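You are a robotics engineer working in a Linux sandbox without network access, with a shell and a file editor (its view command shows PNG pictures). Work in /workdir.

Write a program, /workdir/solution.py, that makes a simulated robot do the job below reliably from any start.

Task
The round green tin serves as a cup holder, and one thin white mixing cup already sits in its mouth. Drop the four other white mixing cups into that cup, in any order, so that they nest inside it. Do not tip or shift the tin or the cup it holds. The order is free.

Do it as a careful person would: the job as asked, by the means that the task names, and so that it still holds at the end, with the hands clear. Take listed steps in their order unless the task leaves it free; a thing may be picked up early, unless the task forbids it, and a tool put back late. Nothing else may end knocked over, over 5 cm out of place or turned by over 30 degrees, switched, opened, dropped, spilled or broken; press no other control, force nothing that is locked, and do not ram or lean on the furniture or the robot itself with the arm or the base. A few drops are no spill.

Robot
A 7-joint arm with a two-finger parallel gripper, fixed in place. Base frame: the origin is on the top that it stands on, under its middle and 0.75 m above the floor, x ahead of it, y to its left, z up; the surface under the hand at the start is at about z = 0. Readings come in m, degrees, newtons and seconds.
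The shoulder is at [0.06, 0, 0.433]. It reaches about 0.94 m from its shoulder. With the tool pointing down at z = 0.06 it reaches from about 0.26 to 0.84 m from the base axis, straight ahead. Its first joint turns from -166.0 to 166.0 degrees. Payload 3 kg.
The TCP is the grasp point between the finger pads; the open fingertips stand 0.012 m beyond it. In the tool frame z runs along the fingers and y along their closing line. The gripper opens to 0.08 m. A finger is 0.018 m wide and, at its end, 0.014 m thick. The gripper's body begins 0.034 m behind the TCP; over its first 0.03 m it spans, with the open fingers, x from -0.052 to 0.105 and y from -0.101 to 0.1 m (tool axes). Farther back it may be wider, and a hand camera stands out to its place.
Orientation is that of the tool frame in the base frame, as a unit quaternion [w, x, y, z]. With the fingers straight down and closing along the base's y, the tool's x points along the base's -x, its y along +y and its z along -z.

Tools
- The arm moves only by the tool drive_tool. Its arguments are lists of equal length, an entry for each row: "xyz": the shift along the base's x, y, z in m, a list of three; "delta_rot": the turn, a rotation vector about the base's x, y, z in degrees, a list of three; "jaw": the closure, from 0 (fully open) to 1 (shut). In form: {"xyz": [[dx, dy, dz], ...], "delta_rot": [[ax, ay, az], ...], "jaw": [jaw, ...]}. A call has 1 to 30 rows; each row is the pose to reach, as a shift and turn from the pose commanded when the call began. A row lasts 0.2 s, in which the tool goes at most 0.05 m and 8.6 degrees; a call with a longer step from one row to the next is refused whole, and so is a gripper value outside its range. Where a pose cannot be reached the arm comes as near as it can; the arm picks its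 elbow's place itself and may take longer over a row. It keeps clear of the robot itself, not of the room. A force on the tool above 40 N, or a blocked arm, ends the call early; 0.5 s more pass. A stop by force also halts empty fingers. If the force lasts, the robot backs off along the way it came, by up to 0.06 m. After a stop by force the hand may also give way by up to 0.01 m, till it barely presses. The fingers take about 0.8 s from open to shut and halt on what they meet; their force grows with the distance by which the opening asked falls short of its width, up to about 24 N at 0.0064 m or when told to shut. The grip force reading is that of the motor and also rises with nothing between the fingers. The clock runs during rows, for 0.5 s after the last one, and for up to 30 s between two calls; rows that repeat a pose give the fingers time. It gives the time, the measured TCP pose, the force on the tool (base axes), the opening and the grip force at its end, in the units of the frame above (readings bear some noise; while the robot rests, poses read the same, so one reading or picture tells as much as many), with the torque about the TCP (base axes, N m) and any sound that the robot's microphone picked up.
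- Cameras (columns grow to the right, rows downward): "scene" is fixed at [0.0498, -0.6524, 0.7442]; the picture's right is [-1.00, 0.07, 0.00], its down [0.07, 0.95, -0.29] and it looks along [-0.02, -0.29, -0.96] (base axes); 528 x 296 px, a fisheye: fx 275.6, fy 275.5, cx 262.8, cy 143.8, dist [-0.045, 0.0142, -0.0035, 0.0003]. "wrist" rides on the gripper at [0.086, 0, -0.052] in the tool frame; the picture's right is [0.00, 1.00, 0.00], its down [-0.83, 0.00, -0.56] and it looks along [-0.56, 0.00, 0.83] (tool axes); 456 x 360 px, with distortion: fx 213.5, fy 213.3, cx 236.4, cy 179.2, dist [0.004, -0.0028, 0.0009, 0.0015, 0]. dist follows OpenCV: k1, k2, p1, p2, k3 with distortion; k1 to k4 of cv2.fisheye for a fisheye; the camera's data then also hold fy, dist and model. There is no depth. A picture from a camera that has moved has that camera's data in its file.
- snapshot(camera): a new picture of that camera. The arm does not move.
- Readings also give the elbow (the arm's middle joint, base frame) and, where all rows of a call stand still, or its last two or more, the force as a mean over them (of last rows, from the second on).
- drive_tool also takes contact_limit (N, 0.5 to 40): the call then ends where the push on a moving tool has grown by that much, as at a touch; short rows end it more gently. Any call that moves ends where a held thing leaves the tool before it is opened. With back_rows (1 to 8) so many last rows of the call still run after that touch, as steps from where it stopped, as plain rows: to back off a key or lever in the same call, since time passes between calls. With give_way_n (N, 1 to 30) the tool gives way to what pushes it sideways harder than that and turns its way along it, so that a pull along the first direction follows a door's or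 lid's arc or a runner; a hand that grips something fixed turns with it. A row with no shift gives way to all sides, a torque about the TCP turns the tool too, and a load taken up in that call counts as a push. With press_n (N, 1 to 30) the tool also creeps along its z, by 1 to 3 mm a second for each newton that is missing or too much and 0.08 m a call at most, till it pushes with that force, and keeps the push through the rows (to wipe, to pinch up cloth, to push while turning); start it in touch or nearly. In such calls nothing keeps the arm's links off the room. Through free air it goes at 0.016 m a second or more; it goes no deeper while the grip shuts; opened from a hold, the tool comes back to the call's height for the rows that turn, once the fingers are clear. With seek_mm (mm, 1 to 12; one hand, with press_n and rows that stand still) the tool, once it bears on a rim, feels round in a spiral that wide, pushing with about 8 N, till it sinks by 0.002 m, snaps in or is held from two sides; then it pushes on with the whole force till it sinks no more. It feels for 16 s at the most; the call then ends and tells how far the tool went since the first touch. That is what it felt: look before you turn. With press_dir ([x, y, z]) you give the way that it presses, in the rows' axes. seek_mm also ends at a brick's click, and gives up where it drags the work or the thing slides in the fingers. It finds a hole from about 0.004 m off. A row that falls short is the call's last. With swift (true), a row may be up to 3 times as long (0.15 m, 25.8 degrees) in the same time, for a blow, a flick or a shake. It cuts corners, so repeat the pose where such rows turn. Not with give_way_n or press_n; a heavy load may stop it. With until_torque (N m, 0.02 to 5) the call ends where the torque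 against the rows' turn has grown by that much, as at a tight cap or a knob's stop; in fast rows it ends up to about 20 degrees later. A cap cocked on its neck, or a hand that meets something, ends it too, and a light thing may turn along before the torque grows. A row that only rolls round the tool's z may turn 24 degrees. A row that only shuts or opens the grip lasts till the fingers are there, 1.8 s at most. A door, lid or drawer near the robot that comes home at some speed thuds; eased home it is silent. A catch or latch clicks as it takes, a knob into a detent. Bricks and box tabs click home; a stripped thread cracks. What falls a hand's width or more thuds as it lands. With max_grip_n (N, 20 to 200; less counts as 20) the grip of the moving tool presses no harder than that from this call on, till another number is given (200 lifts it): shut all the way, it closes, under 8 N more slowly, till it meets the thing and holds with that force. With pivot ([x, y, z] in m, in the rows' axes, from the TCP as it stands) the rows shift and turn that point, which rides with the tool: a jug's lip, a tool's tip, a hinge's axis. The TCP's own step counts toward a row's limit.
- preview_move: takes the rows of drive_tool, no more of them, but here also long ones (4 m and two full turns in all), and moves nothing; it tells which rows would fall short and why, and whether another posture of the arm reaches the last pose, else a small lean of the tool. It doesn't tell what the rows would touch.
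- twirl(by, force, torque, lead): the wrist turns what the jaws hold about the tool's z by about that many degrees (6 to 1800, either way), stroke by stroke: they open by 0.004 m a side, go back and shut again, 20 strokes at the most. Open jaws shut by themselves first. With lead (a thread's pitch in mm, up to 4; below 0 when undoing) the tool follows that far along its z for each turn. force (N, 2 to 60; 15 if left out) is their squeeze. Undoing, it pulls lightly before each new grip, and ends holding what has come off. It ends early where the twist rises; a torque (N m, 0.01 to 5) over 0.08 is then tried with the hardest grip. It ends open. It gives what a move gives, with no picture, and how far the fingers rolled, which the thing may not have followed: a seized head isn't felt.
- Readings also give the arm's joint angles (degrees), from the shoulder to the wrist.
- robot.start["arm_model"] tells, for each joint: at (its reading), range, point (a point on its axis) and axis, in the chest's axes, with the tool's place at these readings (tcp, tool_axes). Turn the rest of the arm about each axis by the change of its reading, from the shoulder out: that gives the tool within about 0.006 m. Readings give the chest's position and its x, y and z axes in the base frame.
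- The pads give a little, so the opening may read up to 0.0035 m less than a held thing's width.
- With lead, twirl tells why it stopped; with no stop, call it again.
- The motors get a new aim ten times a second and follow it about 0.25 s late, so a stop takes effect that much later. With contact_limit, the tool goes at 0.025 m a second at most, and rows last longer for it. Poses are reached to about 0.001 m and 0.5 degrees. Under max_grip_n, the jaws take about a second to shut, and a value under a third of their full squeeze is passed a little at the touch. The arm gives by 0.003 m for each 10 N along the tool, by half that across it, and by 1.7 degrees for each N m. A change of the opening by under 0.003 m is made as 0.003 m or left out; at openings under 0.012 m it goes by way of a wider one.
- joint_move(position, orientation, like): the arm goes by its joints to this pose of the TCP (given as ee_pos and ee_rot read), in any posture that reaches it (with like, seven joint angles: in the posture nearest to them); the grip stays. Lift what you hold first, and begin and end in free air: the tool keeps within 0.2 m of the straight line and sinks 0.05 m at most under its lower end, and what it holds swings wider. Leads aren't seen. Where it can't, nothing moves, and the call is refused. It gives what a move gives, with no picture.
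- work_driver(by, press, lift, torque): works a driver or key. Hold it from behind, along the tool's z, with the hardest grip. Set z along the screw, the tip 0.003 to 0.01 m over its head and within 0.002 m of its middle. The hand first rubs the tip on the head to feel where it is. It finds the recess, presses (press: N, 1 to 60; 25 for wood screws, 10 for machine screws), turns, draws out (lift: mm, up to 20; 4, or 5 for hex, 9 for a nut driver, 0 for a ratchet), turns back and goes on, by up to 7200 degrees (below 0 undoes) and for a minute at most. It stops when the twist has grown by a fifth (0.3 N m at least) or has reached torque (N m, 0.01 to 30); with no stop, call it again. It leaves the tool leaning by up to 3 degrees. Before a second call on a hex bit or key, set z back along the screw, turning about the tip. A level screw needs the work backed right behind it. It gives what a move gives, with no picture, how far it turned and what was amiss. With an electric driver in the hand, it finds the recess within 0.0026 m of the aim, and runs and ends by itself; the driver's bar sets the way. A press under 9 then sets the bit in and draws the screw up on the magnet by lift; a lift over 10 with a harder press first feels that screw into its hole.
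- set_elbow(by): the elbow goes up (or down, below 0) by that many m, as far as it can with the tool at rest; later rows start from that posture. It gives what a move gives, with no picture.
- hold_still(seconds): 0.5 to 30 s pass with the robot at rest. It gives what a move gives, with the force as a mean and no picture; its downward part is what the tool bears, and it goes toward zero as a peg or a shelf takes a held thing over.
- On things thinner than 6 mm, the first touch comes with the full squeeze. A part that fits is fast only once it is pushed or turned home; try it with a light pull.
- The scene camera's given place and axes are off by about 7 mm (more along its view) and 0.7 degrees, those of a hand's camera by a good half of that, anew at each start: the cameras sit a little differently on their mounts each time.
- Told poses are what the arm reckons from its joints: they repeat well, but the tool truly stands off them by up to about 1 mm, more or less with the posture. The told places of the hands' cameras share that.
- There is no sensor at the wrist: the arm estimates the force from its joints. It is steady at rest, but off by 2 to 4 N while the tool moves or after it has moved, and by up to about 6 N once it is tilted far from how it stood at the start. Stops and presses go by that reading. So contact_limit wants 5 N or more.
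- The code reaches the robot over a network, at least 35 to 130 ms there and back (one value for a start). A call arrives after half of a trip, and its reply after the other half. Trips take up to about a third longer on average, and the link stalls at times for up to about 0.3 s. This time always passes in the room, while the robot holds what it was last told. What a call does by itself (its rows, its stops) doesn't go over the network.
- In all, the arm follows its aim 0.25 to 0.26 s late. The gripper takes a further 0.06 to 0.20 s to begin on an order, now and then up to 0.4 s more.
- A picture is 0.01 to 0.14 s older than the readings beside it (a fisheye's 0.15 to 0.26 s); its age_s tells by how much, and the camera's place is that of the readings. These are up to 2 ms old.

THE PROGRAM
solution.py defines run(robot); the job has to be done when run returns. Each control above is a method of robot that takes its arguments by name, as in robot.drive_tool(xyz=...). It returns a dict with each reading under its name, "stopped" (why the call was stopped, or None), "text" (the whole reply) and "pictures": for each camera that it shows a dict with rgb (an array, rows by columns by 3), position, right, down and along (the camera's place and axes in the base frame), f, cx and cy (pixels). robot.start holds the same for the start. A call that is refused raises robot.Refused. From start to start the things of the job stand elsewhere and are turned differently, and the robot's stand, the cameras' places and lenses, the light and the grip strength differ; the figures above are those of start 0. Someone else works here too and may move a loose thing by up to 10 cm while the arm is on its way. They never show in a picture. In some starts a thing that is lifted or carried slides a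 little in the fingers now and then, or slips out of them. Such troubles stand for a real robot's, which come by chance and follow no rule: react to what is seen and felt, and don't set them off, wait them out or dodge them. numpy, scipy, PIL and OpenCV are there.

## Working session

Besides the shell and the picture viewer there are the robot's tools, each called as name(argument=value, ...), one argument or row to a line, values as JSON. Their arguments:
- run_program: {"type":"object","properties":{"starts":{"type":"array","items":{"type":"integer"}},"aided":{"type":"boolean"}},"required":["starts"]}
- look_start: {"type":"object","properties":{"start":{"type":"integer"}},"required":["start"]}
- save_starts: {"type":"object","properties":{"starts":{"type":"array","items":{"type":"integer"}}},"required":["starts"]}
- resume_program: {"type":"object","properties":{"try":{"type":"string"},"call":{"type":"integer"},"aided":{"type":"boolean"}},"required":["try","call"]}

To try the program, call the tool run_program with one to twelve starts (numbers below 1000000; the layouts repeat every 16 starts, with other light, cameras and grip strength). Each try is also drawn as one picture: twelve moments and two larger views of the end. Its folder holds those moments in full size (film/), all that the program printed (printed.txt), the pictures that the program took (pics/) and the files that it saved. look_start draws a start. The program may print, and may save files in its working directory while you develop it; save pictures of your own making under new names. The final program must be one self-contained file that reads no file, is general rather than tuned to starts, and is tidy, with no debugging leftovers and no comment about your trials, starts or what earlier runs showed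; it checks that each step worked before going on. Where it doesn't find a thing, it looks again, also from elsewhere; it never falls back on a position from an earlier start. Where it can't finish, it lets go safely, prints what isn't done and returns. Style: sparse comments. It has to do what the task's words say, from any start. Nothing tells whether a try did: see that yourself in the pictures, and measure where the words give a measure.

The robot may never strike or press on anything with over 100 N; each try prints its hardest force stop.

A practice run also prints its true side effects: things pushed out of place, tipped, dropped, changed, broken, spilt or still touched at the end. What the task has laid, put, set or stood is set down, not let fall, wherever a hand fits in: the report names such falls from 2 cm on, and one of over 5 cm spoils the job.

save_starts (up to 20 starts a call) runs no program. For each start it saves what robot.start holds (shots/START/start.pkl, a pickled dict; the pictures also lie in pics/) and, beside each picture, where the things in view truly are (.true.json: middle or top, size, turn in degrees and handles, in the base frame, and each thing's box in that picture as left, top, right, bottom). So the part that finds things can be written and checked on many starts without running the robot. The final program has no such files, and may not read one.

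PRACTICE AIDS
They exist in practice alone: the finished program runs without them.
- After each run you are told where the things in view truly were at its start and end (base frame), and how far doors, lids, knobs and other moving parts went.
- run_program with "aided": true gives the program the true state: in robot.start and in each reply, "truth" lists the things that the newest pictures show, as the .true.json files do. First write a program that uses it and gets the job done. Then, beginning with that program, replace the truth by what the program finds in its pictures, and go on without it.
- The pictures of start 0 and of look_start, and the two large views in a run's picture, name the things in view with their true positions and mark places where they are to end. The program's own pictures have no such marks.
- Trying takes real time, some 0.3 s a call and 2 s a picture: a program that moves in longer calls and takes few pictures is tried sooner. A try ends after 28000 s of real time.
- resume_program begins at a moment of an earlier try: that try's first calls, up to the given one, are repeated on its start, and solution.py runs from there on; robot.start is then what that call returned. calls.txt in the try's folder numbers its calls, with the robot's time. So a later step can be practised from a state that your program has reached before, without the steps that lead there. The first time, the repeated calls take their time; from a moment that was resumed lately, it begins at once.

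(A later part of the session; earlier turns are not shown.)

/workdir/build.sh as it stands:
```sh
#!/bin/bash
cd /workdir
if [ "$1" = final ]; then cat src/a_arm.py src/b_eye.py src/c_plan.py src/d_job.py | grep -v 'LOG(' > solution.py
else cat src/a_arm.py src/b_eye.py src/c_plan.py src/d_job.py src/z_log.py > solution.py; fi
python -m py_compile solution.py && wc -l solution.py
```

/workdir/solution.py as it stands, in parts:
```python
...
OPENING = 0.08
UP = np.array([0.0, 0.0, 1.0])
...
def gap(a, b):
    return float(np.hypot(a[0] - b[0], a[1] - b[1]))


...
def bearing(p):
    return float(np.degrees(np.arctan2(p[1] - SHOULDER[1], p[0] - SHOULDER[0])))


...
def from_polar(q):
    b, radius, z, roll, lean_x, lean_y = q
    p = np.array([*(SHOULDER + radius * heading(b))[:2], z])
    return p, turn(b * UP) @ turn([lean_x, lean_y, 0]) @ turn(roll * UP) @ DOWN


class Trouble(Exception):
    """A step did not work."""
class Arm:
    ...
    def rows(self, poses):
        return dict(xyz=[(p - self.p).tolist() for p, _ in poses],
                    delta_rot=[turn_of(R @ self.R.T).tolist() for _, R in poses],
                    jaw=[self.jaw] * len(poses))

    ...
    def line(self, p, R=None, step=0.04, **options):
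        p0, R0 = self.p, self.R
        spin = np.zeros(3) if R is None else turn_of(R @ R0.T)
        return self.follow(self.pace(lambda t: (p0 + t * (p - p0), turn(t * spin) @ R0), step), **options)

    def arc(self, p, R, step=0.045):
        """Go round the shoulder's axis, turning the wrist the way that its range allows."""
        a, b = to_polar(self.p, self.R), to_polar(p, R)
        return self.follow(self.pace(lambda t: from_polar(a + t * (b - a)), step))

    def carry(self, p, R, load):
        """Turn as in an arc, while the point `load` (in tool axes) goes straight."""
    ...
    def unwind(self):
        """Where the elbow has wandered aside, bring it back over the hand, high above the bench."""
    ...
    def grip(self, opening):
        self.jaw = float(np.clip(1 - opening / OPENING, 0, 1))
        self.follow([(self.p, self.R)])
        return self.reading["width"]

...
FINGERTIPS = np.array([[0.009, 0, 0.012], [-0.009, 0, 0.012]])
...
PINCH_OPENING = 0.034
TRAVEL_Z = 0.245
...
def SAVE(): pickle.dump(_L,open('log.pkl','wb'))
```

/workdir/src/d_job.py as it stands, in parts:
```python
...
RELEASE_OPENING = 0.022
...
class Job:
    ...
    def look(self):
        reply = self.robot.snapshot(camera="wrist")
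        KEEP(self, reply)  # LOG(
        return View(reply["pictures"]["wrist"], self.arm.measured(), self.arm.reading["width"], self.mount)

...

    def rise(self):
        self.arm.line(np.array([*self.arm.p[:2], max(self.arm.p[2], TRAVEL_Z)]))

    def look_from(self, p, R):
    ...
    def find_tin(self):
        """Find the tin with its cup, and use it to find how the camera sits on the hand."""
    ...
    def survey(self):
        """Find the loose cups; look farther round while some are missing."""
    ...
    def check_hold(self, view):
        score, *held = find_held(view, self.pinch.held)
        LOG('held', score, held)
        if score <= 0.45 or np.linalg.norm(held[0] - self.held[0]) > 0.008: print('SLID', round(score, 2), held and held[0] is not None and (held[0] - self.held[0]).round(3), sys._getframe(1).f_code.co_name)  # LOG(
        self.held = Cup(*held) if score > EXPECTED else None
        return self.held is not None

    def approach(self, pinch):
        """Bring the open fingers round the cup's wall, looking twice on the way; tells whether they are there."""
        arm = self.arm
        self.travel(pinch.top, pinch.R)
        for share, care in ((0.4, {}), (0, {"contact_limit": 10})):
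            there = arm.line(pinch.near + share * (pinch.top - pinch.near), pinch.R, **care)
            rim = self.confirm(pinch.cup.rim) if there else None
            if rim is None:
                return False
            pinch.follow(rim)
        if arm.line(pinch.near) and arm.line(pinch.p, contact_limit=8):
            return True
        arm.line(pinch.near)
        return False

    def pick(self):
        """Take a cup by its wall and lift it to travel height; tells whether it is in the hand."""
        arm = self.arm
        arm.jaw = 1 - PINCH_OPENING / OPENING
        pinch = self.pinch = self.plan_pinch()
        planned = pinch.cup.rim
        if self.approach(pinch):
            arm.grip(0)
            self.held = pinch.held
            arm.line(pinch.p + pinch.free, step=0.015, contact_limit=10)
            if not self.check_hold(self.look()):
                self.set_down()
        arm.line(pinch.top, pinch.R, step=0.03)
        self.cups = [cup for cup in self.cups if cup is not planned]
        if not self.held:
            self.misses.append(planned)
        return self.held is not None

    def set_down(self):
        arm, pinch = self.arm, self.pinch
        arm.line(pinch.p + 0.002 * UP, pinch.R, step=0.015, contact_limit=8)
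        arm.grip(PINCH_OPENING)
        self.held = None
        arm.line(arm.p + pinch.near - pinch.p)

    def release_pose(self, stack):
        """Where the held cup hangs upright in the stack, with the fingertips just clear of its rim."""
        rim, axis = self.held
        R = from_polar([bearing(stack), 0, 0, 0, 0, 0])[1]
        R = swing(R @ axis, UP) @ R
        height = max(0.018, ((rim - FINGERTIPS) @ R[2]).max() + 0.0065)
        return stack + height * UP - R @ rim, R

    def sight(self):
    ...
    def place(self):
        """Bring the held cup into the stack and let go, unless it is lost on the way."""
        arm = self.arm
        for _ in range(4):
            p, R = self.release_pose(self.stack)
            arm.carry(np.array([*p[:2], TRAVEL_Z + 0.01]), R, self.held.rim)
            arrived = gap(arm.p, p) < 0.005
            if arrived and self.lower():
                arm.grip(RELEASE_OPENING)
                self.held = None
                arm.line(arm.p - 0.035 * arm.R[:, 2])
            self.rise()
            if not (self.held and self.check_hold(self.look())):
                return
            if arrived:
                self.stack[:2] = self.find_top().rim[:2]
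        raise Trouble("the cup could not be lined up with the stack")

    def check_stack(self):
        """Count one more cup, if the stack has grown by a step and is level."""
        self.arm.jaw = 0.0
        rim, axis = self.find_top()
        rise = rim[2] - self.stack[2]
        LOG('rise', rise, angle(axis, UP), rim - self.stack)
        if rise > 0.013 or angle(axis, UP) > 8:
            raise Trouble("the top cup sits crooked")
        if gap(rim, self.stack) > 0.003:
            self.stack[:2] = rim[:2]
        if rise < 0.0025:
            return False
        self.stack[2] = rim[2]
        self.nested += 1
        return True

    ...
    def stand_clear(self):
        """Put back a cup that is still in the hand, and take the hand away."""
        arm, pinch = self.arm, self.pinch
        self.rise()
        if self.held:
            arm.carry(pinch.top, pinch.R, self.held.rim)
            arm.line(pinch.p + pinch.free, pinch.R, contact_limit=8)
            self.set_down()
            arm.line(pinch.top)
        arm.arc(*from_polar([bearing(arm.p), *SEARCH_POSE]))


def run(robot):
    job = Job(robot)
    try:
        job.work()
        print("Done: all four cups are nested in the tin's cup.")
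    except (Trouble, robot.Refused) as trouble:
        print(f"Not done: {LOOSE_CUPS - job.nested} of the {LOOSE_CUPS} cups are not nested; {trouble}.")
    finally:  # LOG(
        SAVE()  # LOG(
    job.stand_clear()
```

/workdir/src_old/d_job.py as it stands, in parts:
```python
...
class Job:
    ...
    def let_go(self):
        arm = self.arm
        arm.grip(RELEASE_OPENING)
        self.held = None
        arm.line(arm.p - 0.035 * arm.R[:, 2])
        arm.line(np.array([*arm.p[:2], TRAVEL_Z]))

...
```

```bash
cd /workdir && python - <<'E'
def sub(f,a,b):
    s=open(f).read(); assert s.count(a)==1,(f,a,s.count(a)); open(f,'w').write(s.replace(a,b))
D='src/d_job.py'
sub(D,'''            arm.line(pinch.p + pinch.free, step=0.015, contact_limit=10)
            if not self.check_hold(self.look()):
                self.set_down()
''','''            lifted = arm.line(pinch.p + pinch.free, step=0.015, contact_limit=10)
            if not (lifted and self.check_hold(self.look()) and self.hold_depth() > 0.003):
                self.let_go(PINCH_OPENING)
''')
sub(D,'''    def set_down(self):
        arm, pinch = self.arm, self.pinch
        arm.line(pinch.p + 0.002 * UP, pinch.R, step=0.015, contact_limit=8)
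        arm.grip(PINCH_OPENING)
        self.held = None
        arm.line(arm.p + pinch.near - pinch.p)

''','''    def let_go(self, opening):
        self.arm.grip(opening)
        self.held = None
        self.arm.line(self.arm.p - 0.035 * self.arm.R[:, 2])

''')
sub(D,'''    def approach(self, pinch):
''','''    def hold_depth(self):
        """How far the fingertips reach under the held cup's rim."""
        return ((self.held.rim - FINGERTIPS) @ self.held.axis).max()

    def approach(self, pinch):
''')
sub(D,'''        height = max(0.018, ((rim - FINGERTIPS) @ R[2]).max() + 0.0065)
        return stack + height * UP - R @ rim, R
''','''        return stack + max(0.018, self.hold_depth() + 0.0065) * UP - R @ rim, R
''')
sub(D,'''                arm.grip(RELEASE_OPENING)
                self.held = None
                arm.line(arm.p - 0.035 * arm.R[:, 2])
''','''                self.let_go(RELEASE_OPENING)
''')
sub(D,'''            arm.line(pinch.p + pinch.free, pinch.R, contact_limit=8)
            self.set_down()
''','''            arm.line(pinch.p + pinch.free * [1, 1, 0] + 0.002 * UP, pinch.R, contact_limit=8)
            self.let_go(PINCH_OPENING)
''')
E
cat > src/e8.py <<'E'

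def run(robot):
    import time
    rng=np.random.default_rng(int(abs(robot.start['ee_pos'][0])*1e6+abs(robot.start['ee_pos'][1])*1e4))
    job=Job(robot); arm=job.arm; job.find_tin()
    try:
      for n in range(10):
        arm.unwind(); job.survey()
        if not job.cups: break
        far=max(job.cups,key=lambda c:gap(c,job.stack)); others=[c for c in job.cups if c is not far]
        job.misses=others*2
        if not job.pick(): arm.grip(OPENING); job.misses=[]; continue
        job.misses=[]
        p,R=job.release_pose(job.stack); f=rng.uniform(0.0,0.6); rows=arm.rows; start=job.pinch.cup.rim
        def opened(poses):
            r=rows(poses); k=int(f*len(poses)); r['jaw']=[1.0]*k+[0.93]*(len(poses)-k); return r
        arm.rows=opened; arm.carry(np.array([*p[:2],TRAVEL_Z+0.01]),R,job.held.rim); del arm.rows; job.held=None
        arm.grip(OPENING); arm.arc(*from_polar([bearing(job.stack),0.5,0.42,0,0,10]))
        T=robot.snapshot(camera='scene')['truth']
        print(n,round(f,2),start[:2].round(2),[(t['centre'],t.get('tilt')) for t in T if t['name']=='mixing cup' and (t.get('tilt',0)>3 or abs(t['centre'][2]-0.023)>0.002 and abs(t['centre'][2]-0.1175)>0.002)],sum(t['name']=='mixing cup' for t in T))
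    except Trouble as e: print(e)
    SAVE()
E
./build.sh; cat src/e8.py >> solution.py
```

```text
1013 solution.py
```

run_program(
  starts=[213,216,219,221],
  aided=true,
)

```text
start 213: the program ran to its end; ended at 595 s after 275 calls; force stops 0; side effects: none; picture: runs/028_start213/film.png
truly, at the start (base frame, m): mixing cup middle [0.785, -0.054, 0.023], turned -180.0 degrees; cup top [0.45, 0.02, 0.1], turned 0.0 degrees; mixing cup middle [0.345, 0.11, 0.023], turned 176.0 degrees; mixing cup middle [0.556, 0.097, 0.023], turned 158.0 degrees; mixing cup middle [0.798, 0.083, 0.023], turned 92.0 degrees; mixing cup middle [0.45, 0.02, 0.117], turned 0.0 degrees; tea tin middle [0.45, 0.02, 0.06], turned 0.0 degrees
truly, at the end (base frame, m): mixing cup middle [0.525, -0.069, 0.023], turned 168.0 degrees; cup top [0.45, 0.02, 0.1], turned 0.0 degrees; mixing cup middle [0.367, 0.113, 0.023], turned 62.0 degrees; mixing cup middle [0.533, 0.119, 0.023], turned 154.0 degrees; mixing cup middle [0.607, 0.031, 0.023], turned 36.0 degrees; mixing cup middle [0.45, 0.02, 0.118], turned 0.0 degrees; tea tin middle [0.45, 0.02, 0.06], turned 0.0 degrees
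truly, parts that move: fume fan switch turns from -22 (shut) to 22 (open) degrees: -22 at the start, -22 to -22 on the way, -22 at the end; fume fan rotor turns from 0 (shut) to 360 (open) degrees: -0 at the start, -0 to -0 on the way, -0 at the end; ultrasonic bath start button slides from 0 (shut) to 2 (open) mm: -0 at the start, -0 to -0 on the way, -0 at the end; tweezers leg turns from 0 (shut) to 6 (open) degrees: -0 at the start, -0 to -0 on the way, -0 at the end; charger mode switch turns from -22 (shut) to 22 (open) degrees: -22 at the start, -22 to -22 on the way, -22 at the end; servo tester dial turns from 0 (shut) to 140 (open) degrees: 0 at the start, 0 to 0 on the way, 0 at the end; charger start button slides from 0 (shut) to 2 (open) mm: -0 at the start, -0 to -0 on the way, -0 at the end; servo tester switch turns from -22 (shut) to 22 (open) degrees: -22 at the start, -22 to -22 on the way, -22 at the end
1 0.36 [ 0.78 -0.05] [] 5
2 0.39 [0.73 0.06] [([0.609, 0.055, 0.036], 57)] 5
3 0.47 [ 0.66 -0.07] [([0.609, 0.055, 0.036], 57)] 5
4 0.47 [0.34 0.11] [([0.609, 0.055, 0.036], 57)] 5
5 0.17 [0.34 0.13] [([0.609, 0.055, 0.036], 57)] 5
8 0.21 [0.6  0.06] [] 5
9 0.18 [0.58 0.04] [] 5

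start 216: the program ran to its end; ended at 765 s after 328 calls; force stops 0; side effects: none; picture: runs/028_start216/film.png
truly, at the start (base frame, m): mixing cup middle [0.745, 0.01, 0.023], turned -44.0 degrees; cup top [0.45, 0.02, 0.1], turned 0.0 degrees; mixing cup middle [0.446, 0.132, 0.023], turned 0.0 degrees; mixing cup middle [0.599, 0.005, 0.023], turned -53.0 degrees; mixing cup middle [0.906, -0.036, 0.023], turned -6.0 degrees; mixing cup middle [0.45, 0.02, 0.117], turned 0.0 degrees; fume fan switch middle [0.372, 0.325, 0.143], turned to -22.0 degrees (shut -22.0, open 22.0); tea tin middle [0.45, 0.02, 0.06], turned 0.0 degrees; fume fan rotor middle [0.37, 0.329, 0.07], turned to -0.0 degrees (shut 0.0, open 360.0); small gear middle [0.36, 0.195, 0.008], turned 0.0 degrees; fume fan middle [0.37, 0.33, 0.065], turned 20.0 degrees; circuit board jig middle [0.5, 0.215, 0.007], turned 0.0 degrees; large gear middle [0.3, 0.2, 0.008], turned 0.0 degrees; solder reel middle [0.483, 0.31, 0.013], turned 0.0 degrees; soldering iron middle [0.615, 0.266, 0.033], turned 0.0 degrees; soldering heat dial middle [0.502, 0.434, 0.075], turned to 0.0 degrees (shut 0.0, open 140.0)
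truly, at the end (base frame, m): mixing cup middle [0.557, 0.06, 0.023], turned 97.0 degrees; cup top [0.45, 0.02, 0.101], turned 0.0 degrees; mixing cup middle [0.428, 0.116, 0.023], turned -49.0 degrees; mixing cup middle [0.577, -0.052, 0.033], turned 41.0 degrees; mixing cup middle [0.588, -0.062, 0.035], turned 30.0 degrees; mixing cup middle [0.45, 0.02, 0.118], turned 0.0 degrees; tea tin middle [0.45, 0.02, 0.06], turned 0.0 degrees
truly, parts that move: fume fan switch turns from -22 (shut) to 22 (open) degrees: -22 at the start, -22 to -22 on the way, -22 at the end; fume fan rotor turns from 0 (shut) to 360 (open) degrees: -0 at the start, -0 to -0 on the way, -0 at the end; soldering heat dial turns from 0 (shut) to 140 (open) degrees: 0 at the start, 0 to 0 on the way, 0 at the end; ultrasonic bath start button slides from 0 (shut) to 2 (open) mm: -0 at the start, -0 to -0 on the way, -0 at the end; tweezers leg turns from 0 (shut) to 6 (open) degrees: -0 at the start, -0 to -0 on the way, -0 at the end; charger start button slides from 0 (shut) to 2 (open) mm: -0 at the start, -0 to -0 on the way, -0 at the end; servo tester dial turns from 0 (shut) to 140 (open) degrees: 0 at the start, 0 to 0 on the way, 0 at the end; charger mode switch turns from -22 (shut) to 22 (open) degrees: -22 at the start, -22 to -22 on the way, -22 at the end
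1 0.6 [0.95 0.03] [([0.598, 0.007, 0.028], 0)] 5
2 0.32 [0.74 0.01] [([0.587, 0.007, 0.028], 0)] 5
3 0.53 [0.67 0.  ] [([0.534, 0.01, 0.07], 28), ([0.589, 0.007, 0.028], 0)] 5
4 0.22 [0.59 0.01] [([0.577, -0.052, 0.033], 76), ([0.588, -0.062, 0.035], 67)] 5
5 0.5 [0.56 0.04] [([0.577, -0.052, 0.033], 76), ([0.588, -0.062, 0.035], 67)] 5
6 0.24 [0.55 0.14] [([0.577, -0.052, 0.033], 76), ([0.588, -0.062, 0.035], 67)] 5
7 0.21 [0.55 0.11] [([0.577, -0.052, 0.033], 76), ([0.588, -0.062, 0.035], 67)] 5
8 0.46 [0.44 0.13] [([0.577, -0.052, 0.033], 76), ([0.588, -0.062, 0.035], 67)] 5
9 0.02 [0.54 0.06] [([0.577, -0.052, 0.033], 76), ([0.588, -0.062, 0.035], 67)] 5

start 219: the program ran to its end; ended at 499 s after 262 calls; force stops 0; side effects: none; picture: runs/028_start219/film.png
truly, at the start (base frame, m): mixing cup middle [0.562, -0.057, 0.023], turned 125.0 degrees; cup top [0.45, 0.02, 0.1], turned 0.0 degrees; mixing cup middle [0.234, 0.031, 0.023], turned -82.0 degrees; mixing cup middle [0.587, 0.078, 0.023], turned 12.0 degrees; mixing cup middle [0.745, 0.109, 0.023], turned -32.0 degrees; mixing cup middle [0.45, 0.02, 0.117], turned 0.0 degrees; tea tin middle [0.45, 0.02, 0.06], turned 0.0 degrees
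truly, at the end (base frame, m): mixing cup middle [0.531, -0.063, 0.023], turned 150.0 degrees; cup top [0.45, 0.02, 0.101], turned 0.0 degrees; mixing cup middle [0.45, 0.02, 0.126], turned 48.0 degrees; mixing cup middle [0.506, 0.095, 0.023], turned 8.0 degrees; mixing cup middle [0.543, 0.018, 0.023], turned 111.0 degrees; mixing cup middle [0.45, 0.02, 0.118], turned 0.0 degrees; tea tin middle [0.45, 0.02, 0.06], turned 0.0 degrees
truly, parts that move: fume fan rotor turns from 0 (shut) to 360 (open) degrees: -0 at the start, -0 to -0 on the way, -0 at the end; fume fan switch turns from -22 (shut) to 22 (open) degrees: -22 at the start, -22 to -22 on the way, -22 at the end; ultrasonic bath start button slides from 0 (shut) to 2 (open) mm: -0 at the start, -0 to -0 on the way, -0 at the end; tweezers leg turns from 0 (shut) to 6 (open) degrees: -0 at the start, -0 to -0 on the way, -0 at the end; servo tester dial turns from 0 (shut) to 140 (open) degrees: 0 at the start, 0 to 0 on the way, 0 at the end; servo tester switch turns from -22 (shut) to 22 (open) degrees: -22 at the start, -22 to -22 on the way, -22 at the end; charger mode switch turns from -22 (shut) to 22 (open) degrees: -22 at the start, -22 to -22 on the way, -22 at the end; charger start button slides from 0 (shut) to 2 (open) mm: -0 at the start, -0 to -0 on the way, -0 at the end
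0 0.38 [0.74 0.11] [] 5
1 0.31 [0.23 0.03] [] 5
2 0.31 [0.65 0.04] [] 5
3 0.29 [0.63 0.05] [] 5
4 0.22 [0.53 0.15] [] 5
5 0.25 [0.59 0.02] [] 5
6 0.48 [ 0.56 -0.07] [] 5
7 0.52 [0.33 0.02] [([0.45, 0.02, 0.126], 0)] 5
8 0.43 [0.56 0.02] [([0.45, 0.02, 0.126], 0)] 5
9 0.37 [0.53 0.12] [([0.45, 0.02, 0.126], 0)] 5

start 221: the program ran to its end; ended at 553 s after 269 calls; force stops 0; side effects: none; picture: runs/028_start221/film.png
truly, at the start (base frame, m): mixing cup middle [0.328, -0.419, 0.023], turned -161.0 degrees; cup top [0.297, -0.269, 0.1], turned -45.0 degrees; mixing cup middle [0.112, -0.201, 0.023], turned 148.0 degrees; mixing cup middle [0.457, -0.377, 0.023], turned -150.0 degrees; mixing cup middle [0.695, -0.532, 0.023], turned 1.0 degrees; fume fan switch middle [0.457, 0.003, 0.143], turned to -22.0 degrees (shut -22.0, open 22.0); soldering heat dial middle [0.627, -0.012, 0.075], turned to 0.0 degrees (shut 0.0, open 140.0); spray can middle [0.728, 0.064, 0.661], turned -45.0 degrees; soldering station switch middle [0.654, -0.05, 0.077], turned to -22.0 degrees (shut -22.0, open 22.0); fume fan rotor middle [0.459, 0.006, 0.07], turned to -0.0 degrees (shut 0.0, open 360.0); fume fan middle [0.46, 0.007, 0.065], turned -25.0 degrees; spray can middle [0.785, 0.007, 0.661], turned -25.0 degrees; top left parts cabinet drawer middle [0.786, 0.192, 0.233], slid to 0.0 (shut 0.0, open 0.125); shock absorber middle [0.765, 0.199, 0.213], turned 45.0 degrees; parts bin middle [0.587, 0.262, 0.635], turned -45.0 degrees; soldering station middle [0.655, -0.009, 0.032], turned -45.0 degrees
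truly, at the end (base frame, m): cup top [0.297, -0.269, 0.101], turned -45.0 degrees; mixing cup middle [-0.128, -0.49, -0.727], turned 165.0 degrees; mixing cup middle [0.342, -0.337, 0.023], turned -139.0 degrees; mixing cup middle [0.47, -0.262, 0.023], turned -98.0 degrees; mixing cup middle [0.297, -0.269, 0.118], turned -45.0 degrees; tea tin middle [0.297, -0.269, 0.06], turned -45.0 degrees
truly, parts that move: fume fan switch turns from -22 (shut) to 22 (open) degrees: -22 at the start, -22 to -22 on the way, -22 at the end; soldering heat dial turns from 0 (shut) to 140 (open) degrees: 0 at the start, 0 to 0 on the way, 0 at the end; soldering station switch turns from -22 (shut) to 22 (open) degrees: -22 at the start, -22 to -22 on the way, -22 at the end; fume fan rotor turns from 0 (shut) to 360 (open) degrees: -0 at the start, -0 to -0 on the way, -0 at the end; top left parts cabinet drawer slides from 0 (shut) to 125 (open) mm: 0 at the start, 0 to 0 on the way, 0 at the end; ultrasonic bath start button slides from 0 (shut) to 2 (open) mm: -0 at the start, -0 to -0 on the way, -0 at the end; charger mode switch turns from -22 (shut) to 22 (open) degrees: -22 at the start, -22 to -22 on the way, -22 at the end; tweezers leg turns from 0 (shut) to 6 (open) degrees: -0 at the start, -0 to -0 on the way, -0 at the end
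0 0.15 [ 0.69 -0.53] [] 5
1 0.18 [ 0.58 -0.39] [] 5
2 0.54 [ 0.53 -0.43] [] 5
3 0.03 [ 0.11 -0.2 ] [] 5
4 0.57 [ 0.45 -0.38] [] 5
5 0.33 [ 0.32 -0.43] [] 5
6 0.12 [ 0.14 -0.25] [([-0.128, -0.49, -0.727], 0)] 5
7 0.56 [ 0.3 -0.4] [([-0.059, -0.267, -0.727], 0)] 4
9 0.27 [ 0.42 -0.29] [([0.47, -0.262, 0.023], 180)] 3
```

```bash
cd /workdir && python - <<'E'
import re,glob,numpy as np
tips=np.array([[0.009,0,0.012],[-0.009,0,0.012]])
rows=[]
for f in sorted(glob.glob('runs/02[578]*/log.txt')+glob.glob('runs/01[349]*/log.txt')):
    seq=[];cur=None
    for l in open(f):
        if l.startswith('pinch'): cur=[]; seq.append(cur)
        m=re.match(r'held ([\d.]+) \[array\(\[(.*?)\]\), array\(\[(.*?)\]',l)
        if m and cur is not None:
            rim=np.array(eval(m[2]));ax=np.array(eval(m[3]))
            cur.append(round(((rim-tips)@ax).max()*1000,1) if float(m[1])>0.42 else -9)
    if any(c and min(c)<5 for c in seq): print(f[5:-8],[[float(x) for x in c] for c in seq if c] if '028' not in f else '')
E
ls runs | awk -F_ '{print $1}' | uniq -c | tr '\n' ' '; grep -h "DEPTH\|depth" runs/00[2-5]*/solution.py | sort | uniq -c | head
```

```text
013_start26 [[4.3, 8.3, 9.9], [9.9, 10.1, 10.9], [7.2, 9.3, 10.8], [9.9, 9.6, 9.9]]
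013_start28 [[8.4, 9.7, 9.7], [6.7, 9.4, 10.1], [4.2, 8.5, 11.0], [7.2, 8.5, 11.3]]
014_start34 [[7.5, 8.4, 10.6], [4.7, 11.3, 12.4], [6.7, 7.3, 8.3], [7.2, 7.7, 7.9]]
014_start35 [[7.3, 4.9, 5.8], [6.8, 8.2, 9.7], [7.1, 3.9, 5.6], [7.1, 3.8, 4.5]]
014_start37 [[4.3, 8.6, 10.0], [7.5, 8.7, 9.2], [6.5, 2.9, 3.2], [5.7, 2.5, 3.5]]
014_start39 [[10.8, 11.1, 11.8], [7.8, 8.4, 7.4], [8.3, 4.4, 9.9, 9.3], [6.3, 8.2, 7.0]]
014_start41 [[7.7, 8.7, 9.5], [7.3, 10.0, 9.9], [7.5, 8.3, 10.0], [7.2, 3.5, 5.1]]
019_start128 [[8.6, 9.5, 3.6, 3.1], [9.3, 11.3, 11.4], [7.8, 10.5, 10.3], [7.3, 4.5, 4.8]]
019_start176 [[9.1, 8.8, 9.6], [7.0, 10.2, 9.7], [7.1, -9.0], [6.2, 8.8, 8.6], [6.7, 8.5, 8.6]]
019_start38 [[4.6, 9.3, 9.7], [6.6, 8.9, 10.2], [6.0], [6.1, 7.6, 8.7]]
025_start203 [[6.5, 8.5, 8.7], [6.7, 5.1, 4.9], [7.1, 8.4, 9.3], [7.7, 8.0, 8.3]]
025_start211 [[8.7, 7.6, 7.9], [7.9, 7.6, 8.0], [7.4, 6.6, 6.8], [7.2, -9.0], [7.0, -9.0], [6.9, 7.7, 7.9]]
027_start214 [[7.7, 7.6, 8.0], [6.6, 6.5, 3.8], [7.1, 3.0, 8.5, 6.7], [7.9, 7.5, 7.5]]
027_start215 [[8.9, 8.6, 10.1], [8.2, 8.3, 8.2], [7.0, 4.4, 5.1], [7.0, 9.0, 8.6]]
027_start217 [[8.5, 7.7, 8.0], [8.2, 2.8, 5.1], [7.3, 7.4, 8.5], [0.8, -9.0], [7.8, 7.4, 7.6]]
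027_start218 [[8.6, 5.8, 3.8], [9.0, 8.5, 8.6], [7.6, 7.4, 8.6], [8.3, 8.1, 7.8]]
028_start221 
      1 002       2 003      12 004       4 005      12 006       1 007       3 008       1 009       3 010       3 011       4 012       4 013      12 014       7 019       4 020       1 021       1 022       4 023       1 024      12 025       1 026      12 027       4 028       4         depth = np.linspace(0.016, CUP_H - 0.003, 8)[:, None, None]
      4         depth = np.maximum(d[..., 2], 1e-3)
      4         points = (RIM_R - 0.0015 - slope * depth) * out - depth * UP
     18         self.offset = (RIM_R - 0.002) * out + PINCH_DEPTH * z
      4         x, y = np.clip(d[..., 0] / depth, -2, 2), np.clip(d[..., 1] / depth, -2, 2)
      4     depth = -pad @ axis
      4     radius = np.linalg.norm(pad + depth * axis)
      4     return -0.008 < depth < 0.03 and abs(radius - (RIM_R - 0.002 - 0.25 * depth)) < 0.005
     18 PINCH_DEPTH = 0.003
```

```bash
cd /workdir && for n in 003 004 005 006 008 010 011 012; do d=$(ls -d runs/${n}_* | head -1); echo $n $(grep -h "^PINCH_DEPTH\|^RELEASE_OP" $d/solution.py); done; for d in runs/00[3-6]_*; do echo "$d: $(grep -v '^ *$' $d/printed.txt | grep -ic 'held') $(grep -h 'RETRY\|left the tool\|Not done\|Done' $d/printed.txt | cut -c1-60 | tr '\n' ';') $(grep -c 'left the tool' $d/log.txt 2>/dev/null)"; done; grep -h "held" runs/004_start1*/printed.txt runs/004_start1*/log.txt 2>/dev/null | head -5; cat src/e4.py
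```

```text
003 PINCH_DEPTH = 0.003
004 PINCH_DEPTH = 0.003
005 PINCH_DEPTH = 0.003 RELEASE_OPENING = 0.022
006 PINCH_DEPTH = 0.003 RELEASE_OPENING = 0.022
008 PINCH_DEPTH = 0.003
010 PINCH_DEPTH = 0.003
011 PINCH_DEPTH = 0.003
012 PINCH_DEPTH = 0.0095
runs/003_start15: 0  
runs/003_start3: 0  
runs/004_start0: 0  0
runs/004_start1: 0  0
runs/004_start10: 0  0
runs/004_start11: 0  0
runs/004_start13: 0  0
runs/004_start14: 0  0
runs/004_start4: 0  0
runs/004_start5: 0  0
runs/004_start6: 0  0
runs/004_start7: 0  0
runs/004_start8: 0  0
runs/004_start9: 0  0
runs/005_start12: 0 RETRY 69.8;Done: all four cups are nested in the tin's cup.; 0
runs/005_start16: 0 Done: all four cups are nested in the tin's cup.; 0
runs/005_start17: 0 Done: all four cups are nested in the tin's cup.; 0
runs/005_start18: 0 Done: all four cups are nested in the tin's cup.; 0
runs/006_start19: 0 RETRY 38.8;Done: all four cups are nested in the tin's cup.; 0
runs/006_start20: 0 RETRY 114.8;Done: all four cups are nested in the tin's cup.; 0
runs/006_start21: 0 Done: all four cups are nested in the tin's cup.; 0
runs/006_start22: 0 Done: all four cups are nested in the tin's cup.; 0
runs/006_start23: 0 Not done: 2 of the 4 cups are not nested; the arm's way is b; 0
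runs/006_start24: 0 Done: all four cups are nested in the tin's cup.; 0
runs/006_start25: 0 Done: all four cups are nested in the tin's cup.; 0
runs/006_start26: 0 Done: all four cups are nested in the tin's cup.; 0
runs/006_start27: 0 Done: all four cups are nested in the tin's cup.; 0
runs/006_start28: 0 RETRY 105.5;Done: all four cups are nested in the tin's cup.; 0
runs/006_start29: 0 RETRY 68.6;Not done: 1 of the 4 cups are not nested; no loose cup was f; 0
runs/006_start30: 0 Done: all four cups are nested in the tin's cup.; 0

import json
CONFIGS=[(-0.004,0,200),(-0.002,0,200),(0.0,0,200)]
N=300
def run(robot):
    global PINCH_DEPTH
    arm=Arm(robot); rng=np.random.default_rng(int(1000*abs(robot.start['ee_pos'][1]))); out=open('data.jsonl','w')
    def cups(L): return [t for t in L['truth'] if t['name']=='mixing cup']
    def me(c): return min(cups(arm.reading),key=lambda t:np.linalg.norm(np.array(t['centre'])-c))
    def go(p,R,n=2,**o):
        p0,R0=arm.p,arm.R; s=turn_of(R@R0.T); n=max(n,int(np.linalg.norm(s)/7)+1,int(np.linalg.norm(p-p0)/0.04)+1)
        return arm.follow([(p0+(i+1)/n*(p-p0),turn((i+1)/n*s)@R0) for i in range(n)],**o)
    tin=[np.array([*t['top'][:2],HOLDER_Z]) for t in robot.start['truth'] if t['name']=='cup'][0]
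    b=bearing(tin)
    arm.arc(*from_polar([b,0.48,0.32,0,0,12])); L=robot.snapshot(camera='wrist')
    c=min([np.array(t['centre']) for t in cups(L) if t['centre'][2]<0.03],key=lambda x:abs(gap(x,SHOULDER)-0.72)); home=c.copy(); SLIP=abs(c[1]-0.066)<0.002; others=[np.array(t['centre']) for t in cups(L) if gap(t['centre'],c)>0.01]
    CF=[(-0.004,0,200),(-0.001,0,200),(0.003,0,200)] if SLIP else CONFIGS
    for k in range(180 if SLIP else N):
        cfg=CF[k%len(CF)]; PINCH_DEPTH,pitch,F=cfg
        side=b+90+rng.uniform(-15,15); rim=np.array([*c[:2],CUP_H])
        pin=Pinch(rim+[*rng.normal(0,0.0012,2),rng.uniform(-.001,.001)],side,1,pitch,0)
        arm.jaw=1-PINCH_OPENING/OPENING
        near=pin.p-(0.022+PINCH_DEPTH)*pin.R[:,2]
        if not k: arm.arc(near+0.1*UP,pin.R)
        go(near,pin.R); t0=me(c); x=np.array(t0['centre'])
        if gap(x,c)>0.003: c=x; continue
        go(pin.p,pin.R); arm.jaw=1.0; arm.follow([(arm.p,arm.R)],max_grip_n=F); r0=arm.reading
        t5=None; lost=None
        if SLIP:
            if not (arm.line(pin.p+0.18*UP) and arm.line(pin.p+0.18*UP-0.15*heading(b)) and arm.line(pin.p+0.18*UP) and arm.line(pin.p+0.03*UP)):
                lost=arm.reading['stopped']; z=arm.p[2]; robot.hold_still(seconds=1.5); arm.line(np.array([*arm.p[:2],0.26])); arm.jaw=0; arm.arc(*from_polar([b,0.55,0.3,0,0,8])); arm.reading=dict(arm.reading,truth=robot.snapshot(camera='wrist')['truth'])
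                t3=min([t for t in cups(arm.reading) if all(np.linalg.norm(np.array(t['centre'])-o)>0.02 for o in others)],key=lambda t:gap(t['centre'],c),default=None); LOG('LOST',cfg,round(z,3),lost,t3 and (t3['centre'],t3['tilt']))
                if not t3 or t3['tilt']>20 or t3['centre'][2]>0.03 or gap(t3['centre'],home)>0.2: print('ended',k,t3); break
                c=np.array(t3['centre']); arm.arc(near+0.15*UP,pin.R); continue
        ok=go(pin.p+(home-c)*[1,1,0]+0.015*UP,pin.R); r1=arm.reading; t1=me(home)
        arm.grip(0.022); st=arm.reading['stopped']; t2=me(home)
        go(arm.p-(0.03+PINCH_DEPTH)*arm.R[:,2],arm.R); t3=me(home)
        out.write(json.dumps(dict(cfg=[*cfg,bool(SLIP)],side=side,ok=bool(ok),w=r1['width'],F=r1['grasp_force'],st=st,t=[(t['centre'],t['tilt'],t['yaw']) for t in (t0,t1,t2,t3)]))+'\n'); out.flush()
        c=np.array(t3['centre'])
        if t3['tilt']>20 or gap(c,home)>0.08: print('ended',k,cfg); break
```

```bash
cd /workdir && grep -h LOST runs/0{08,09,10,11,12}_*/log.txt | sed 's/the held thing left the tool; the commanded pose is now the measured one//' | cut -c1-140 | head -40; cat runs/011_*/printed.txt | head; python - <<'E'
import json,glob,collections,numpy as np
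S=collections.defaultdict(list)
for f in glob.glob('runs/01[01]_*/data.jsonl'):
    for l in open(f):
        d=json.loads(l); t=d['t']; k=np.hypot(*(np.array(t[3][0])-t[1][0])[:2]); S[tuple(d['cfg'])].append(k)
for k,v in sorted(S.items()): v=np.array(v); print(k,len(v),(v>0.004).sum(),(v>0.01).sum(),v.max().round(3))
E
```

```text
LOST (0.003, 0, 200) 0.222 stopped in row 7:  ([0.763, 0.094, 0.023], 0)
LOST (-0.004, 0, 200) 0.229 stopped in row 6:  ([0.77, 0.131, 0.023], 0)
LOST (-0.001, 0, 200) 0.078 stopped in row 6:  ([0.777, 0.07, 0.023], 0)
LOST (-0.004, 0, 200) 0.152 stopped in row 3:  ([0.797, 0.097, 0.023], 0)
LOST (0.003, 0, 200) 0.222 stopped in row 7:  ([0.781, 0.062, 0.023], 0)
LOST (0.003, 0, 200) 0.137 stopped in row 3:  ([0.776, 0.055, 0.023], 0)
LOST (-0.004, 0, 200) 0.11 stopped in row 4:  ([0.773, 0.058, 0.023], 0)
LOST (0.003, 0, 200) 0.222 stopped in row 7:  ([0.809, 0.124, 0.023], 0)
LOST (0.003, 0, 200) 0.224 stopped in row 7:  ([0.758, 0.087, 0.023], 0)
LOST (-0.004, 0, 200) 0.229 stopped in row 6:  ([0.767, 0.147, 0.023], 0)
LOST (-0.004, 0, 200) 0.231 stopped in row 7:  ([0.79, 0.1, 0.023], 0)
LOST (0.003, 0, 200) 0.223 stopped in row 6:  ([0.799, 0.059, 0.023], 0)
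LOST (-0.001, 0, 200) 0.076 stopped in row 6:  ([0.767, 0.074, 0.023], 0)
LOST (0.003, 0, 200) 0.223 stopped in row 6:  ([0.777, 0.084, 0.023], 0)
LOST (-0.001, 0, 200) 0.228 stopped in row 7:  ([0.82, 0.058, 0.023], 0)
LOST (0.003, 0, 200) 0.224 stopped in row 7:  ([0.815, 0.111, 0.023], 0)
LOST (0.003, 0, 200) 0.224 stopped in row 4:  ([0.742, 0.042, 0.023], 0)
LOST (0.003, 0, 200) 0.129 stopped in row 4:  ([0.781, 0.054, 0.023], 0)
LOST (0.003, 0, 200) 0.223 stopped in row 7:  ([0.799, 0.143, 0.023], 0)
ended 126 (-0.004, 0, 200)
(-0.007, 0, 200) 114 56 9 0.014
(-0.004, 0, 200) 113 34 4 0.015
(-0.004, 0, 200, False) 200 66 8 0.014
(-0.004, 0, 200, True) 37 16 0 0.008
(-0.002, 0, 200, False) 200 43 6 0.012
(-0.001, 0, 200, True) 39 11 2 0.011
(0.0, 0, 200, False) 200 26 0 0.008
(0.003, 0, 20) 115 8 2 0.14
(0.003, 0, 200) 113 16 4 0.07
(0.003, 0, 200, True) 31 3 0 0.006
(0.003, 20, 200) 114 11 2 0.013
(0.009, 0, 200) 115 9 2 0.038
(0.016, 0, 200) 115 9 3 0.046
```

```bash
cd /workdir && python - <<'E'
def sub(f,a,b):
    s=open(f).read(); assert s.count(a)==1,(f,a,s.count(a)); open(f,'w').write(s.replace(a,b))
D='src/d_job.py'
sub(D,'''    def rise(self):
        self.arm.line(np.array([*self.arm.p[:2], max(self.arm.p[2], TRAVEL_Z)]))
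''','''    def rise(self, top=None):
        """Go up to travel height, straight or to the point `top`, also after a stop on the way."""
        arm = self.arm
        if top is None:
            top = np.array([*arm.p[:2], max(arm.p[2], TRAVEL_Z)])
        if not any(arm.line(top, step=step) for step in (0.03, 0.015)) and arm.p[2] < TRAVEL_Z - 0.02:
            raise Trouble("the arm's way up is blocked")
''')
sub(D,"        arm.line(pinch.top, pinch.R, step=0.03)\n        self.cups =","        self.rise(pinch.top)\n        self.cups =")
sub(D,"if rise > 0.013 or","if rise > 0.019 or")
sub(D,'''            arm.line(pinch.top)
        arm.arc(''','''            self.rise(pinch.top)
        arm.arc(''')
sub(D,'''    job.stand_clear()
''','''    try:
        job.stand_clear()
    except (Trouble, robot.Refused) as trouble:
        job.arm.grip(PINCH_OPENING)
        print(f"The hand is open, but not out of the way; {trouble}.")
''')
E
./build.sh final; python -m pyflakes solution.py 2>&1 | head; awk 'length>120{print FILENAME": "FNR": "length}' solution.py; grep -n "NEST_STEP\|TIN_H\|print\|sys\b" solution.py; sed -n '/^class Job/,$p' solution.py
```

```text
985 solution.py
python3.13: No module named pyflakes
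solution.py: 415: 122
17:TIN_R, TIN_H, HOLDER_Z, NEST_STEP = 0.039, 0.119, 0.140, 0.0055
415:    return np.vstack([rim * [1, 1, 0] + TIN_R * ROUND, rim * [1, 1, 0] + TIN_H * UP + TIN_R * ROUND, rim + RIM_R * ROUND])
978:        print("Done: all four cups are nested in the tin's cup.")
980:        print(f"Not done: {LOOSE_CUPS - job.nested} of the {LOOSE_CUPS} cups are not nested; {trouble}.")
985:        print(f"The hand is open, but not out of the way; {trouble}.")
class Job:
    def __init__(self, robot):
        self.robot, self.arm = robot, Arm(robot)
        self.mount = np.zeros(6)
        self.stack = None
        self.stack_views = []
        self.cups = []
        self.misses = []
        self.clutter = None
        self.held = None
        self.pinch = None
        self.nested = 0

    def look(self):
        reply = self.robot.snapshot(camera="wrist")
        return View(reply["pictures"]["wrist"], self.arm.measured(), self.arm.reading["width"], self.mount)

    def look_at_bench(self):
        view = self.look()
        view.hide(tin_hull(self.stack), 2)
        view.hide(box_points(*PLATE.T))
        return view

    def travel(self, p, R):
        if not self.arm.arc(p, R) and self.arm.reading["stopped"] and not self.arm.arc(p, R, step=0.02):
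            raise Trouble("the arm's way is blocked")

    def rise(self, top=None):
        """Go up to travel height, straight or to the point `top`, also after a stop on the way."""
        arm = self.arm
        if top is None:
            top = np.array([*arm.p[:2], max(arm.p[2], TRAVEL_Z)])
        if not any(arm.line(top, step=step) for step in (0.03, 0.015)) and arm.p[2] < TRAVEL_Z - 0.02:
            raise Trouble("the arm's way up is blocked")

    def look_from(self, p, R):
        self.travel(p, R)
        view = self.look()
        if self.held:
            self.hide_held(view)
        return view

    def hide_held(self, view):
        p, R = view.tool
        view.hide(cup_hull(p + R @ self.held.rim, R @ self.held.axis), 3)

    def stack_candidates(self, middle, offsets, height):
        """Look round the robot, first to the side where the bench is, for a cup's rim at this height."""
        side = 1
        for offset in offsets:
            b = float(np.clip(middle + side * offset, -160, 160))
            view = self.look_from(*from_polar([b, *SEARCH_POSE]))
            if not offset:
                left, right = np.array_split(view.rgb, 2, axis=1)
                side = 1 if right.mean() > left.mean() else -1
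            score, rim, _ = find_stack(view, SHOULDER * [1, 1, 0] + 0.42 * heading(b) + height * UP, 0.24)
            if score > FAINT:
                yield view.p + (rim - view.p) * (height - view.p[2]) / (rim[2] - view.p[2])

    def find_tin(self):
        """Find the tin with its cup, and use it to find how the camera sits on the hand."""
        for guess in self.stack_candidates(bearing(self.arm.p), (0, 35, -35, 0, 18, -18, 52, -52), HOLDER_Z):
            views, rims = [], []
            for pose in STACK_LOOKS:
                views.append(self.look_from(*aim(guess, *pose)))
                score, rim, _ = find_stack(views[-1], guess, 0.05)
                if score < FAINT:
                    break
                rims.append(rim)
            if len(rims) == len(STACK_LOOKS) and any(map(shows_green, views, rims)):
                found = calibrate(views, rims, guess)
                if found:
                    self.mount, self.stack = found
                    self.stack_views = views
                    return
        raise Trouble("the tin with its cup was not found")

    def measure_top(self, guess):
        """The (score, rim, axis) of the stack's top cup near this place, from two sides."""
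        views = [self.look_from(*aim(guess, *pose)) for pose in STACK_LOOKS[1:]]
        starts = [guess + dz * UP for dz in np.arange(-0.006, 0.013, 0.003)]
        fit = best(fit_cup(views, rim, UP, True, (0.0015, 0.0015, 0.003, 2), (2, 1.4, 1, 1)) for rim in starts)
        if fit[0] < SURE:
            starts = [find_stack(view, guess, 0.05)[1] for view in views]
            fit = best([fit] + [fit_cup(views, rim, UP, True, (0.004, 0.004, 0.006, 8), (4, 3, 2, 1.4, 1, 1))
                                for rim in starts if rim is not None])
        return fit

    def find_top(self):
        """The stack's top cup; where it is not at its place, it is looked for."""
        elsewhere = self.stack_candidates(bearing(self.stack), (0, 18, -18, 35, -35), self.stack[2])
        for guess in itertools.chain([self.stack], elsewhere):
            score, *top = self.measure_top(guess)
            if score > FAINT:
                return Cup(*top)
        raise Trouble("the top of the stack is not to be seen")

    def misses_at(self, rim):
        return sum(gap(rim, miss) < 0.015 for miss in self.misses)

    def survey(self):
        """Find the loose cups; look farther round while some are missing."""
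        views, found = [], []
        middle, wanted = bearing(self.stack), LOOSE_CUPS - self.nested
        for offset, poses in SURVEY:
            for pose in poses:
                self.travel(*from_polar([middle + offset, *pose]))
                views.append(self.look_at_bench())
            found = find_cups(views, SHOULDER * [1, 1, 0] + 0.5 * heading(middle), 0.5, self.stack)
            found = [rim for score, rim in found if self.misses_at(rim) < (6 if score > SURE else 2)]
            if len(found) >= wanted:
                break
        self.cups = found[:wanted]
        if self.stack_views and self.cups:
            self.mount, self.stack = refine(self.stack_views + views, self.mount, self.stack, self.cups)
            self.stack_views = []
        self.clutter = Clutter(views, self.stack)

    def plan_pinch(self):
        """The best pinch that the arm can reach; one that has failed twice is passed over."""
        for rim in sorted(self.cups, key=lambda cup: (self.misses_at(cup) // 2, gap(cup, self.stack))):
            posts = [self.stack] + [cup for cup in self.cups if cup is not rim]
            pinches = rank_pinches(Cup(rim, UP), self.stack, posts, self.clutter)
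            reachable = (pinch for pinch in pinches
                         if self.arm.can_reach([(p, pinch.R) for p in (pinch.top, pinch.near, pinch.p)]))
            tried = list(itertools.islice(reachable, 1 + 3 * (self.misses_at(rim) // 2)))
            if tried:
                return tried[-1]
        raise Trouble("no cup is in reach" if self.cups else "no loose cup was found")

    def confirm(self, rim):
        """The cup's exact place, or None if it or a neighbour is not where it was."""
        view = self.look_at_bench()
        score, seen, _ = fit_cup([view], rim, UP, False, (0.004, 0.004, 0.001, 0), (4, 3, 2, 1.4, 1, 1))
        strangers = [cup for sure, cup in find_cups([view], rim, 0.15, self.stack)
                     if sure > SURE and all(gap(cup, known) > 0.02 for known in self.cups + self.misses)]
        if score > EXPECTED and gap(seen, rim) < 0.012 and not strangers:
            return np.array([*seen[:2], CUP_H])
        return None

    def check_hold(self, view):
        score, *held = find_held(view, self.pinch.held)
        self.held = Cup(*held) if score > EXPECTED else None
        return self.held is not None

    def hold_depth(self):
        """How far the fingertips reach under the held cup's rim."""
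        return ((self.held.rim - FINGERTIPS) @ self.held.axis).max()

    def approach(self, pinch):
        """Bring the open fingers round the cup's wall, looking twice on the way; tells whether they are there."""
        arm = self.arm
        self.travel(pinch.top, pinch.R)
        for share, care in ((0.4, {}), (0, {"contact_limit": 10})):
            there = arm.line(pinch.near + share * (pinch.top - pinch.near), pinch.R, **care)
            rim = self.confirm(pinch.cup.rim) if there else None
            if rim is None:
                return False
            pinch.follow(rim)
        if arm.line(pinch.near) and arm.line(pinch.p, contact_limit=8):
            return True
        arm.line(pinch.near)
        return False

    def pick(self):
        """Take a cup by its wall and lift it to travel height; tells whether it is in the hand."""
        arm = self.arm
        arm.jaw = 1 - PINCH_OPENING / OPENING
        pinch = self.pinch = self.plan_pinch()
        planned = pinch.cup.rim
        if self.approach(pinch):
            arm.grip(0)
            self.held = pinch.held
            lifted = arm.line(pinch.p + pinch.free, step=0.015, contact_limit=10)
            if not (lifted and self.check_hold(self.look()) and self.hold_depth() > 0.003):
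                self.let_go(PINCH_OPENING)
        self.rise(pinch.top)
        self.cups = [cup for cup in self.cups if cup is not planned]
        if not self.held:
            self.misses.append(planned)
        return self.held is not None

    def let_go(self, opening):
        self.arm.grip(opening)
        self.held = None
        self.arm.line(self.arm.p - 0.035 * self.arm.R[:, 2])

    def release_pose(self, stack):
        """Where the held cup hangs upright in the stack, with the fingertips just clear of its rim."""
        rim, axis = self.held
        R = from_polar([bearing(stack), 0, 0, 0, 0, 0])[1]
        R = swing(R @ axis, UP) @ R
        return stack + max(0.018, self.hold_depth() + 0.0065) * UP - R @ rim, R

    def sight(self):
        """Measure the held cup and the stack in one picture. Gives the release pose, or None if either is gone."""
        view = self.look()
        if not self.check_hold(view):
            return None
        self.hide_held(view)
        if support(view, self.stack, UP, True)[1] < 0.35:
            return self.release_pose(self.stack)
        score, rim, _ = fit_cup([view], self.stack, UP, True, (0.002, 0.002, 0.0005, 0), (2, 1.4, 1, 1))
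        if score < EXPECTED or gap(rim, self.stack) > 0.005:
            return None
        return self.release_pose((rim + self.stack) / 2)

    def lower(self):
        """Line the held cup up with the stack and lower it in; tells whether it got there."""
        arm = self.arm
        pose = self.sight()
        for _ in range(4):
            if pose is None:
                break
            p, R = pose
            arm.line(p + ENTRY_HEIGHT * UP, R)
            pose = self.sight()
            if pose and gap(pose[0], p) < 0.0025 and angle(R @ self.held.axis, UP) < 4:
                return arm.line(pose[0] + ENTRY_HEIGHT * UP, pose[1]) and arm.line(pose[0], contact_limit=6)
        return False

    def place(self):
        """Bring the held cup into the stack and let go, unless it is lost on the way."""
        arm = self.arm
        for _ in range(4):
            p, R = self.release_pose(self.stack)
            arm.carry(np.array([*p[:2], TRAVEL_Z + 0.01]), R, self.held.rim)
            arrived = gap(arm.p, p) < 0.005
            if arrived and self.lower():
                self.let_go(RELEASE_OPENING)
            self.rise()
            if not (self.held and self.check_hold(self.look())):
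                return
            if arrived:
                self.stack[:2] = self.find_top().rim[:2]
        raise Trouble("the cup could not be lined up with the stack")

    def check_stack(self):
        """Count one more cup, if the stack has grown by a step and is level."""
        self.arm.jaw = 0.0
        rim, axis = self.find_top()
        rise = rim[2] - self.stack[2]
        if rise > 0.019 or angle(axis, UP) > 8:
            raise Trouble("the top cup sits crooked")
        if gap(rim, self.stack) > 0.003:
            self.stack[:2] = rim[:2]
        if rise < 0.0025:
            return False
        self.stack[2] = rim[2]
        self.nested += 1
        return True

    def work(self):
        self.find_tin()
        for _ in range(20):
            self.arm.unwind()
            if not self.cups:
                self.survey()
            picked = self.pick()
            if picked:
                self.place()
            if not (picked and self.check_stack()):
                self.arm.grip(OPENING)
                self.cups = []
            if self.nested == LOOSE_CUPS:
                return
        raise Trouble("too many tries failed")

    def stand_clear(self):
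        """Put back a cup that is still in the hand, and take the hand away."""
        arm, pinch = self.arm, self.pinch
        self.rise()
        if self.held:
            arm.carry(pinch.top, pinch.R, self.held.rim)
            arm.line(pinch.p + pinch.free * [1, 1, 0] + 0.002 * UP, pinch.R, contact_limit=8)
            self.let_go(PINCH_OPENING)
            self.rise(pinch.top)
        arm.arc(*from_polar([bearing(arm.p), *SEARCH_POSE]))


def run(robot):
    job = Job(robot)
    try:
        job.work()
        print("Done: all four cups are nested in the tin's cup.")
    except (Trouble, robot.Refused) as trouble:
        print(f"Not done: {LOOSE_CUPS - job.nested} of the {LOOSE_CUPS} cups are not nested; {trouble}.")
    try:
        job.stand_clear()
    except (Trouble, robot.Refused) as trouble:
        job.arm.grip(PINCH_OPENING)
        print(f"The hand is open, but not out of the way; {trouble}.")
```

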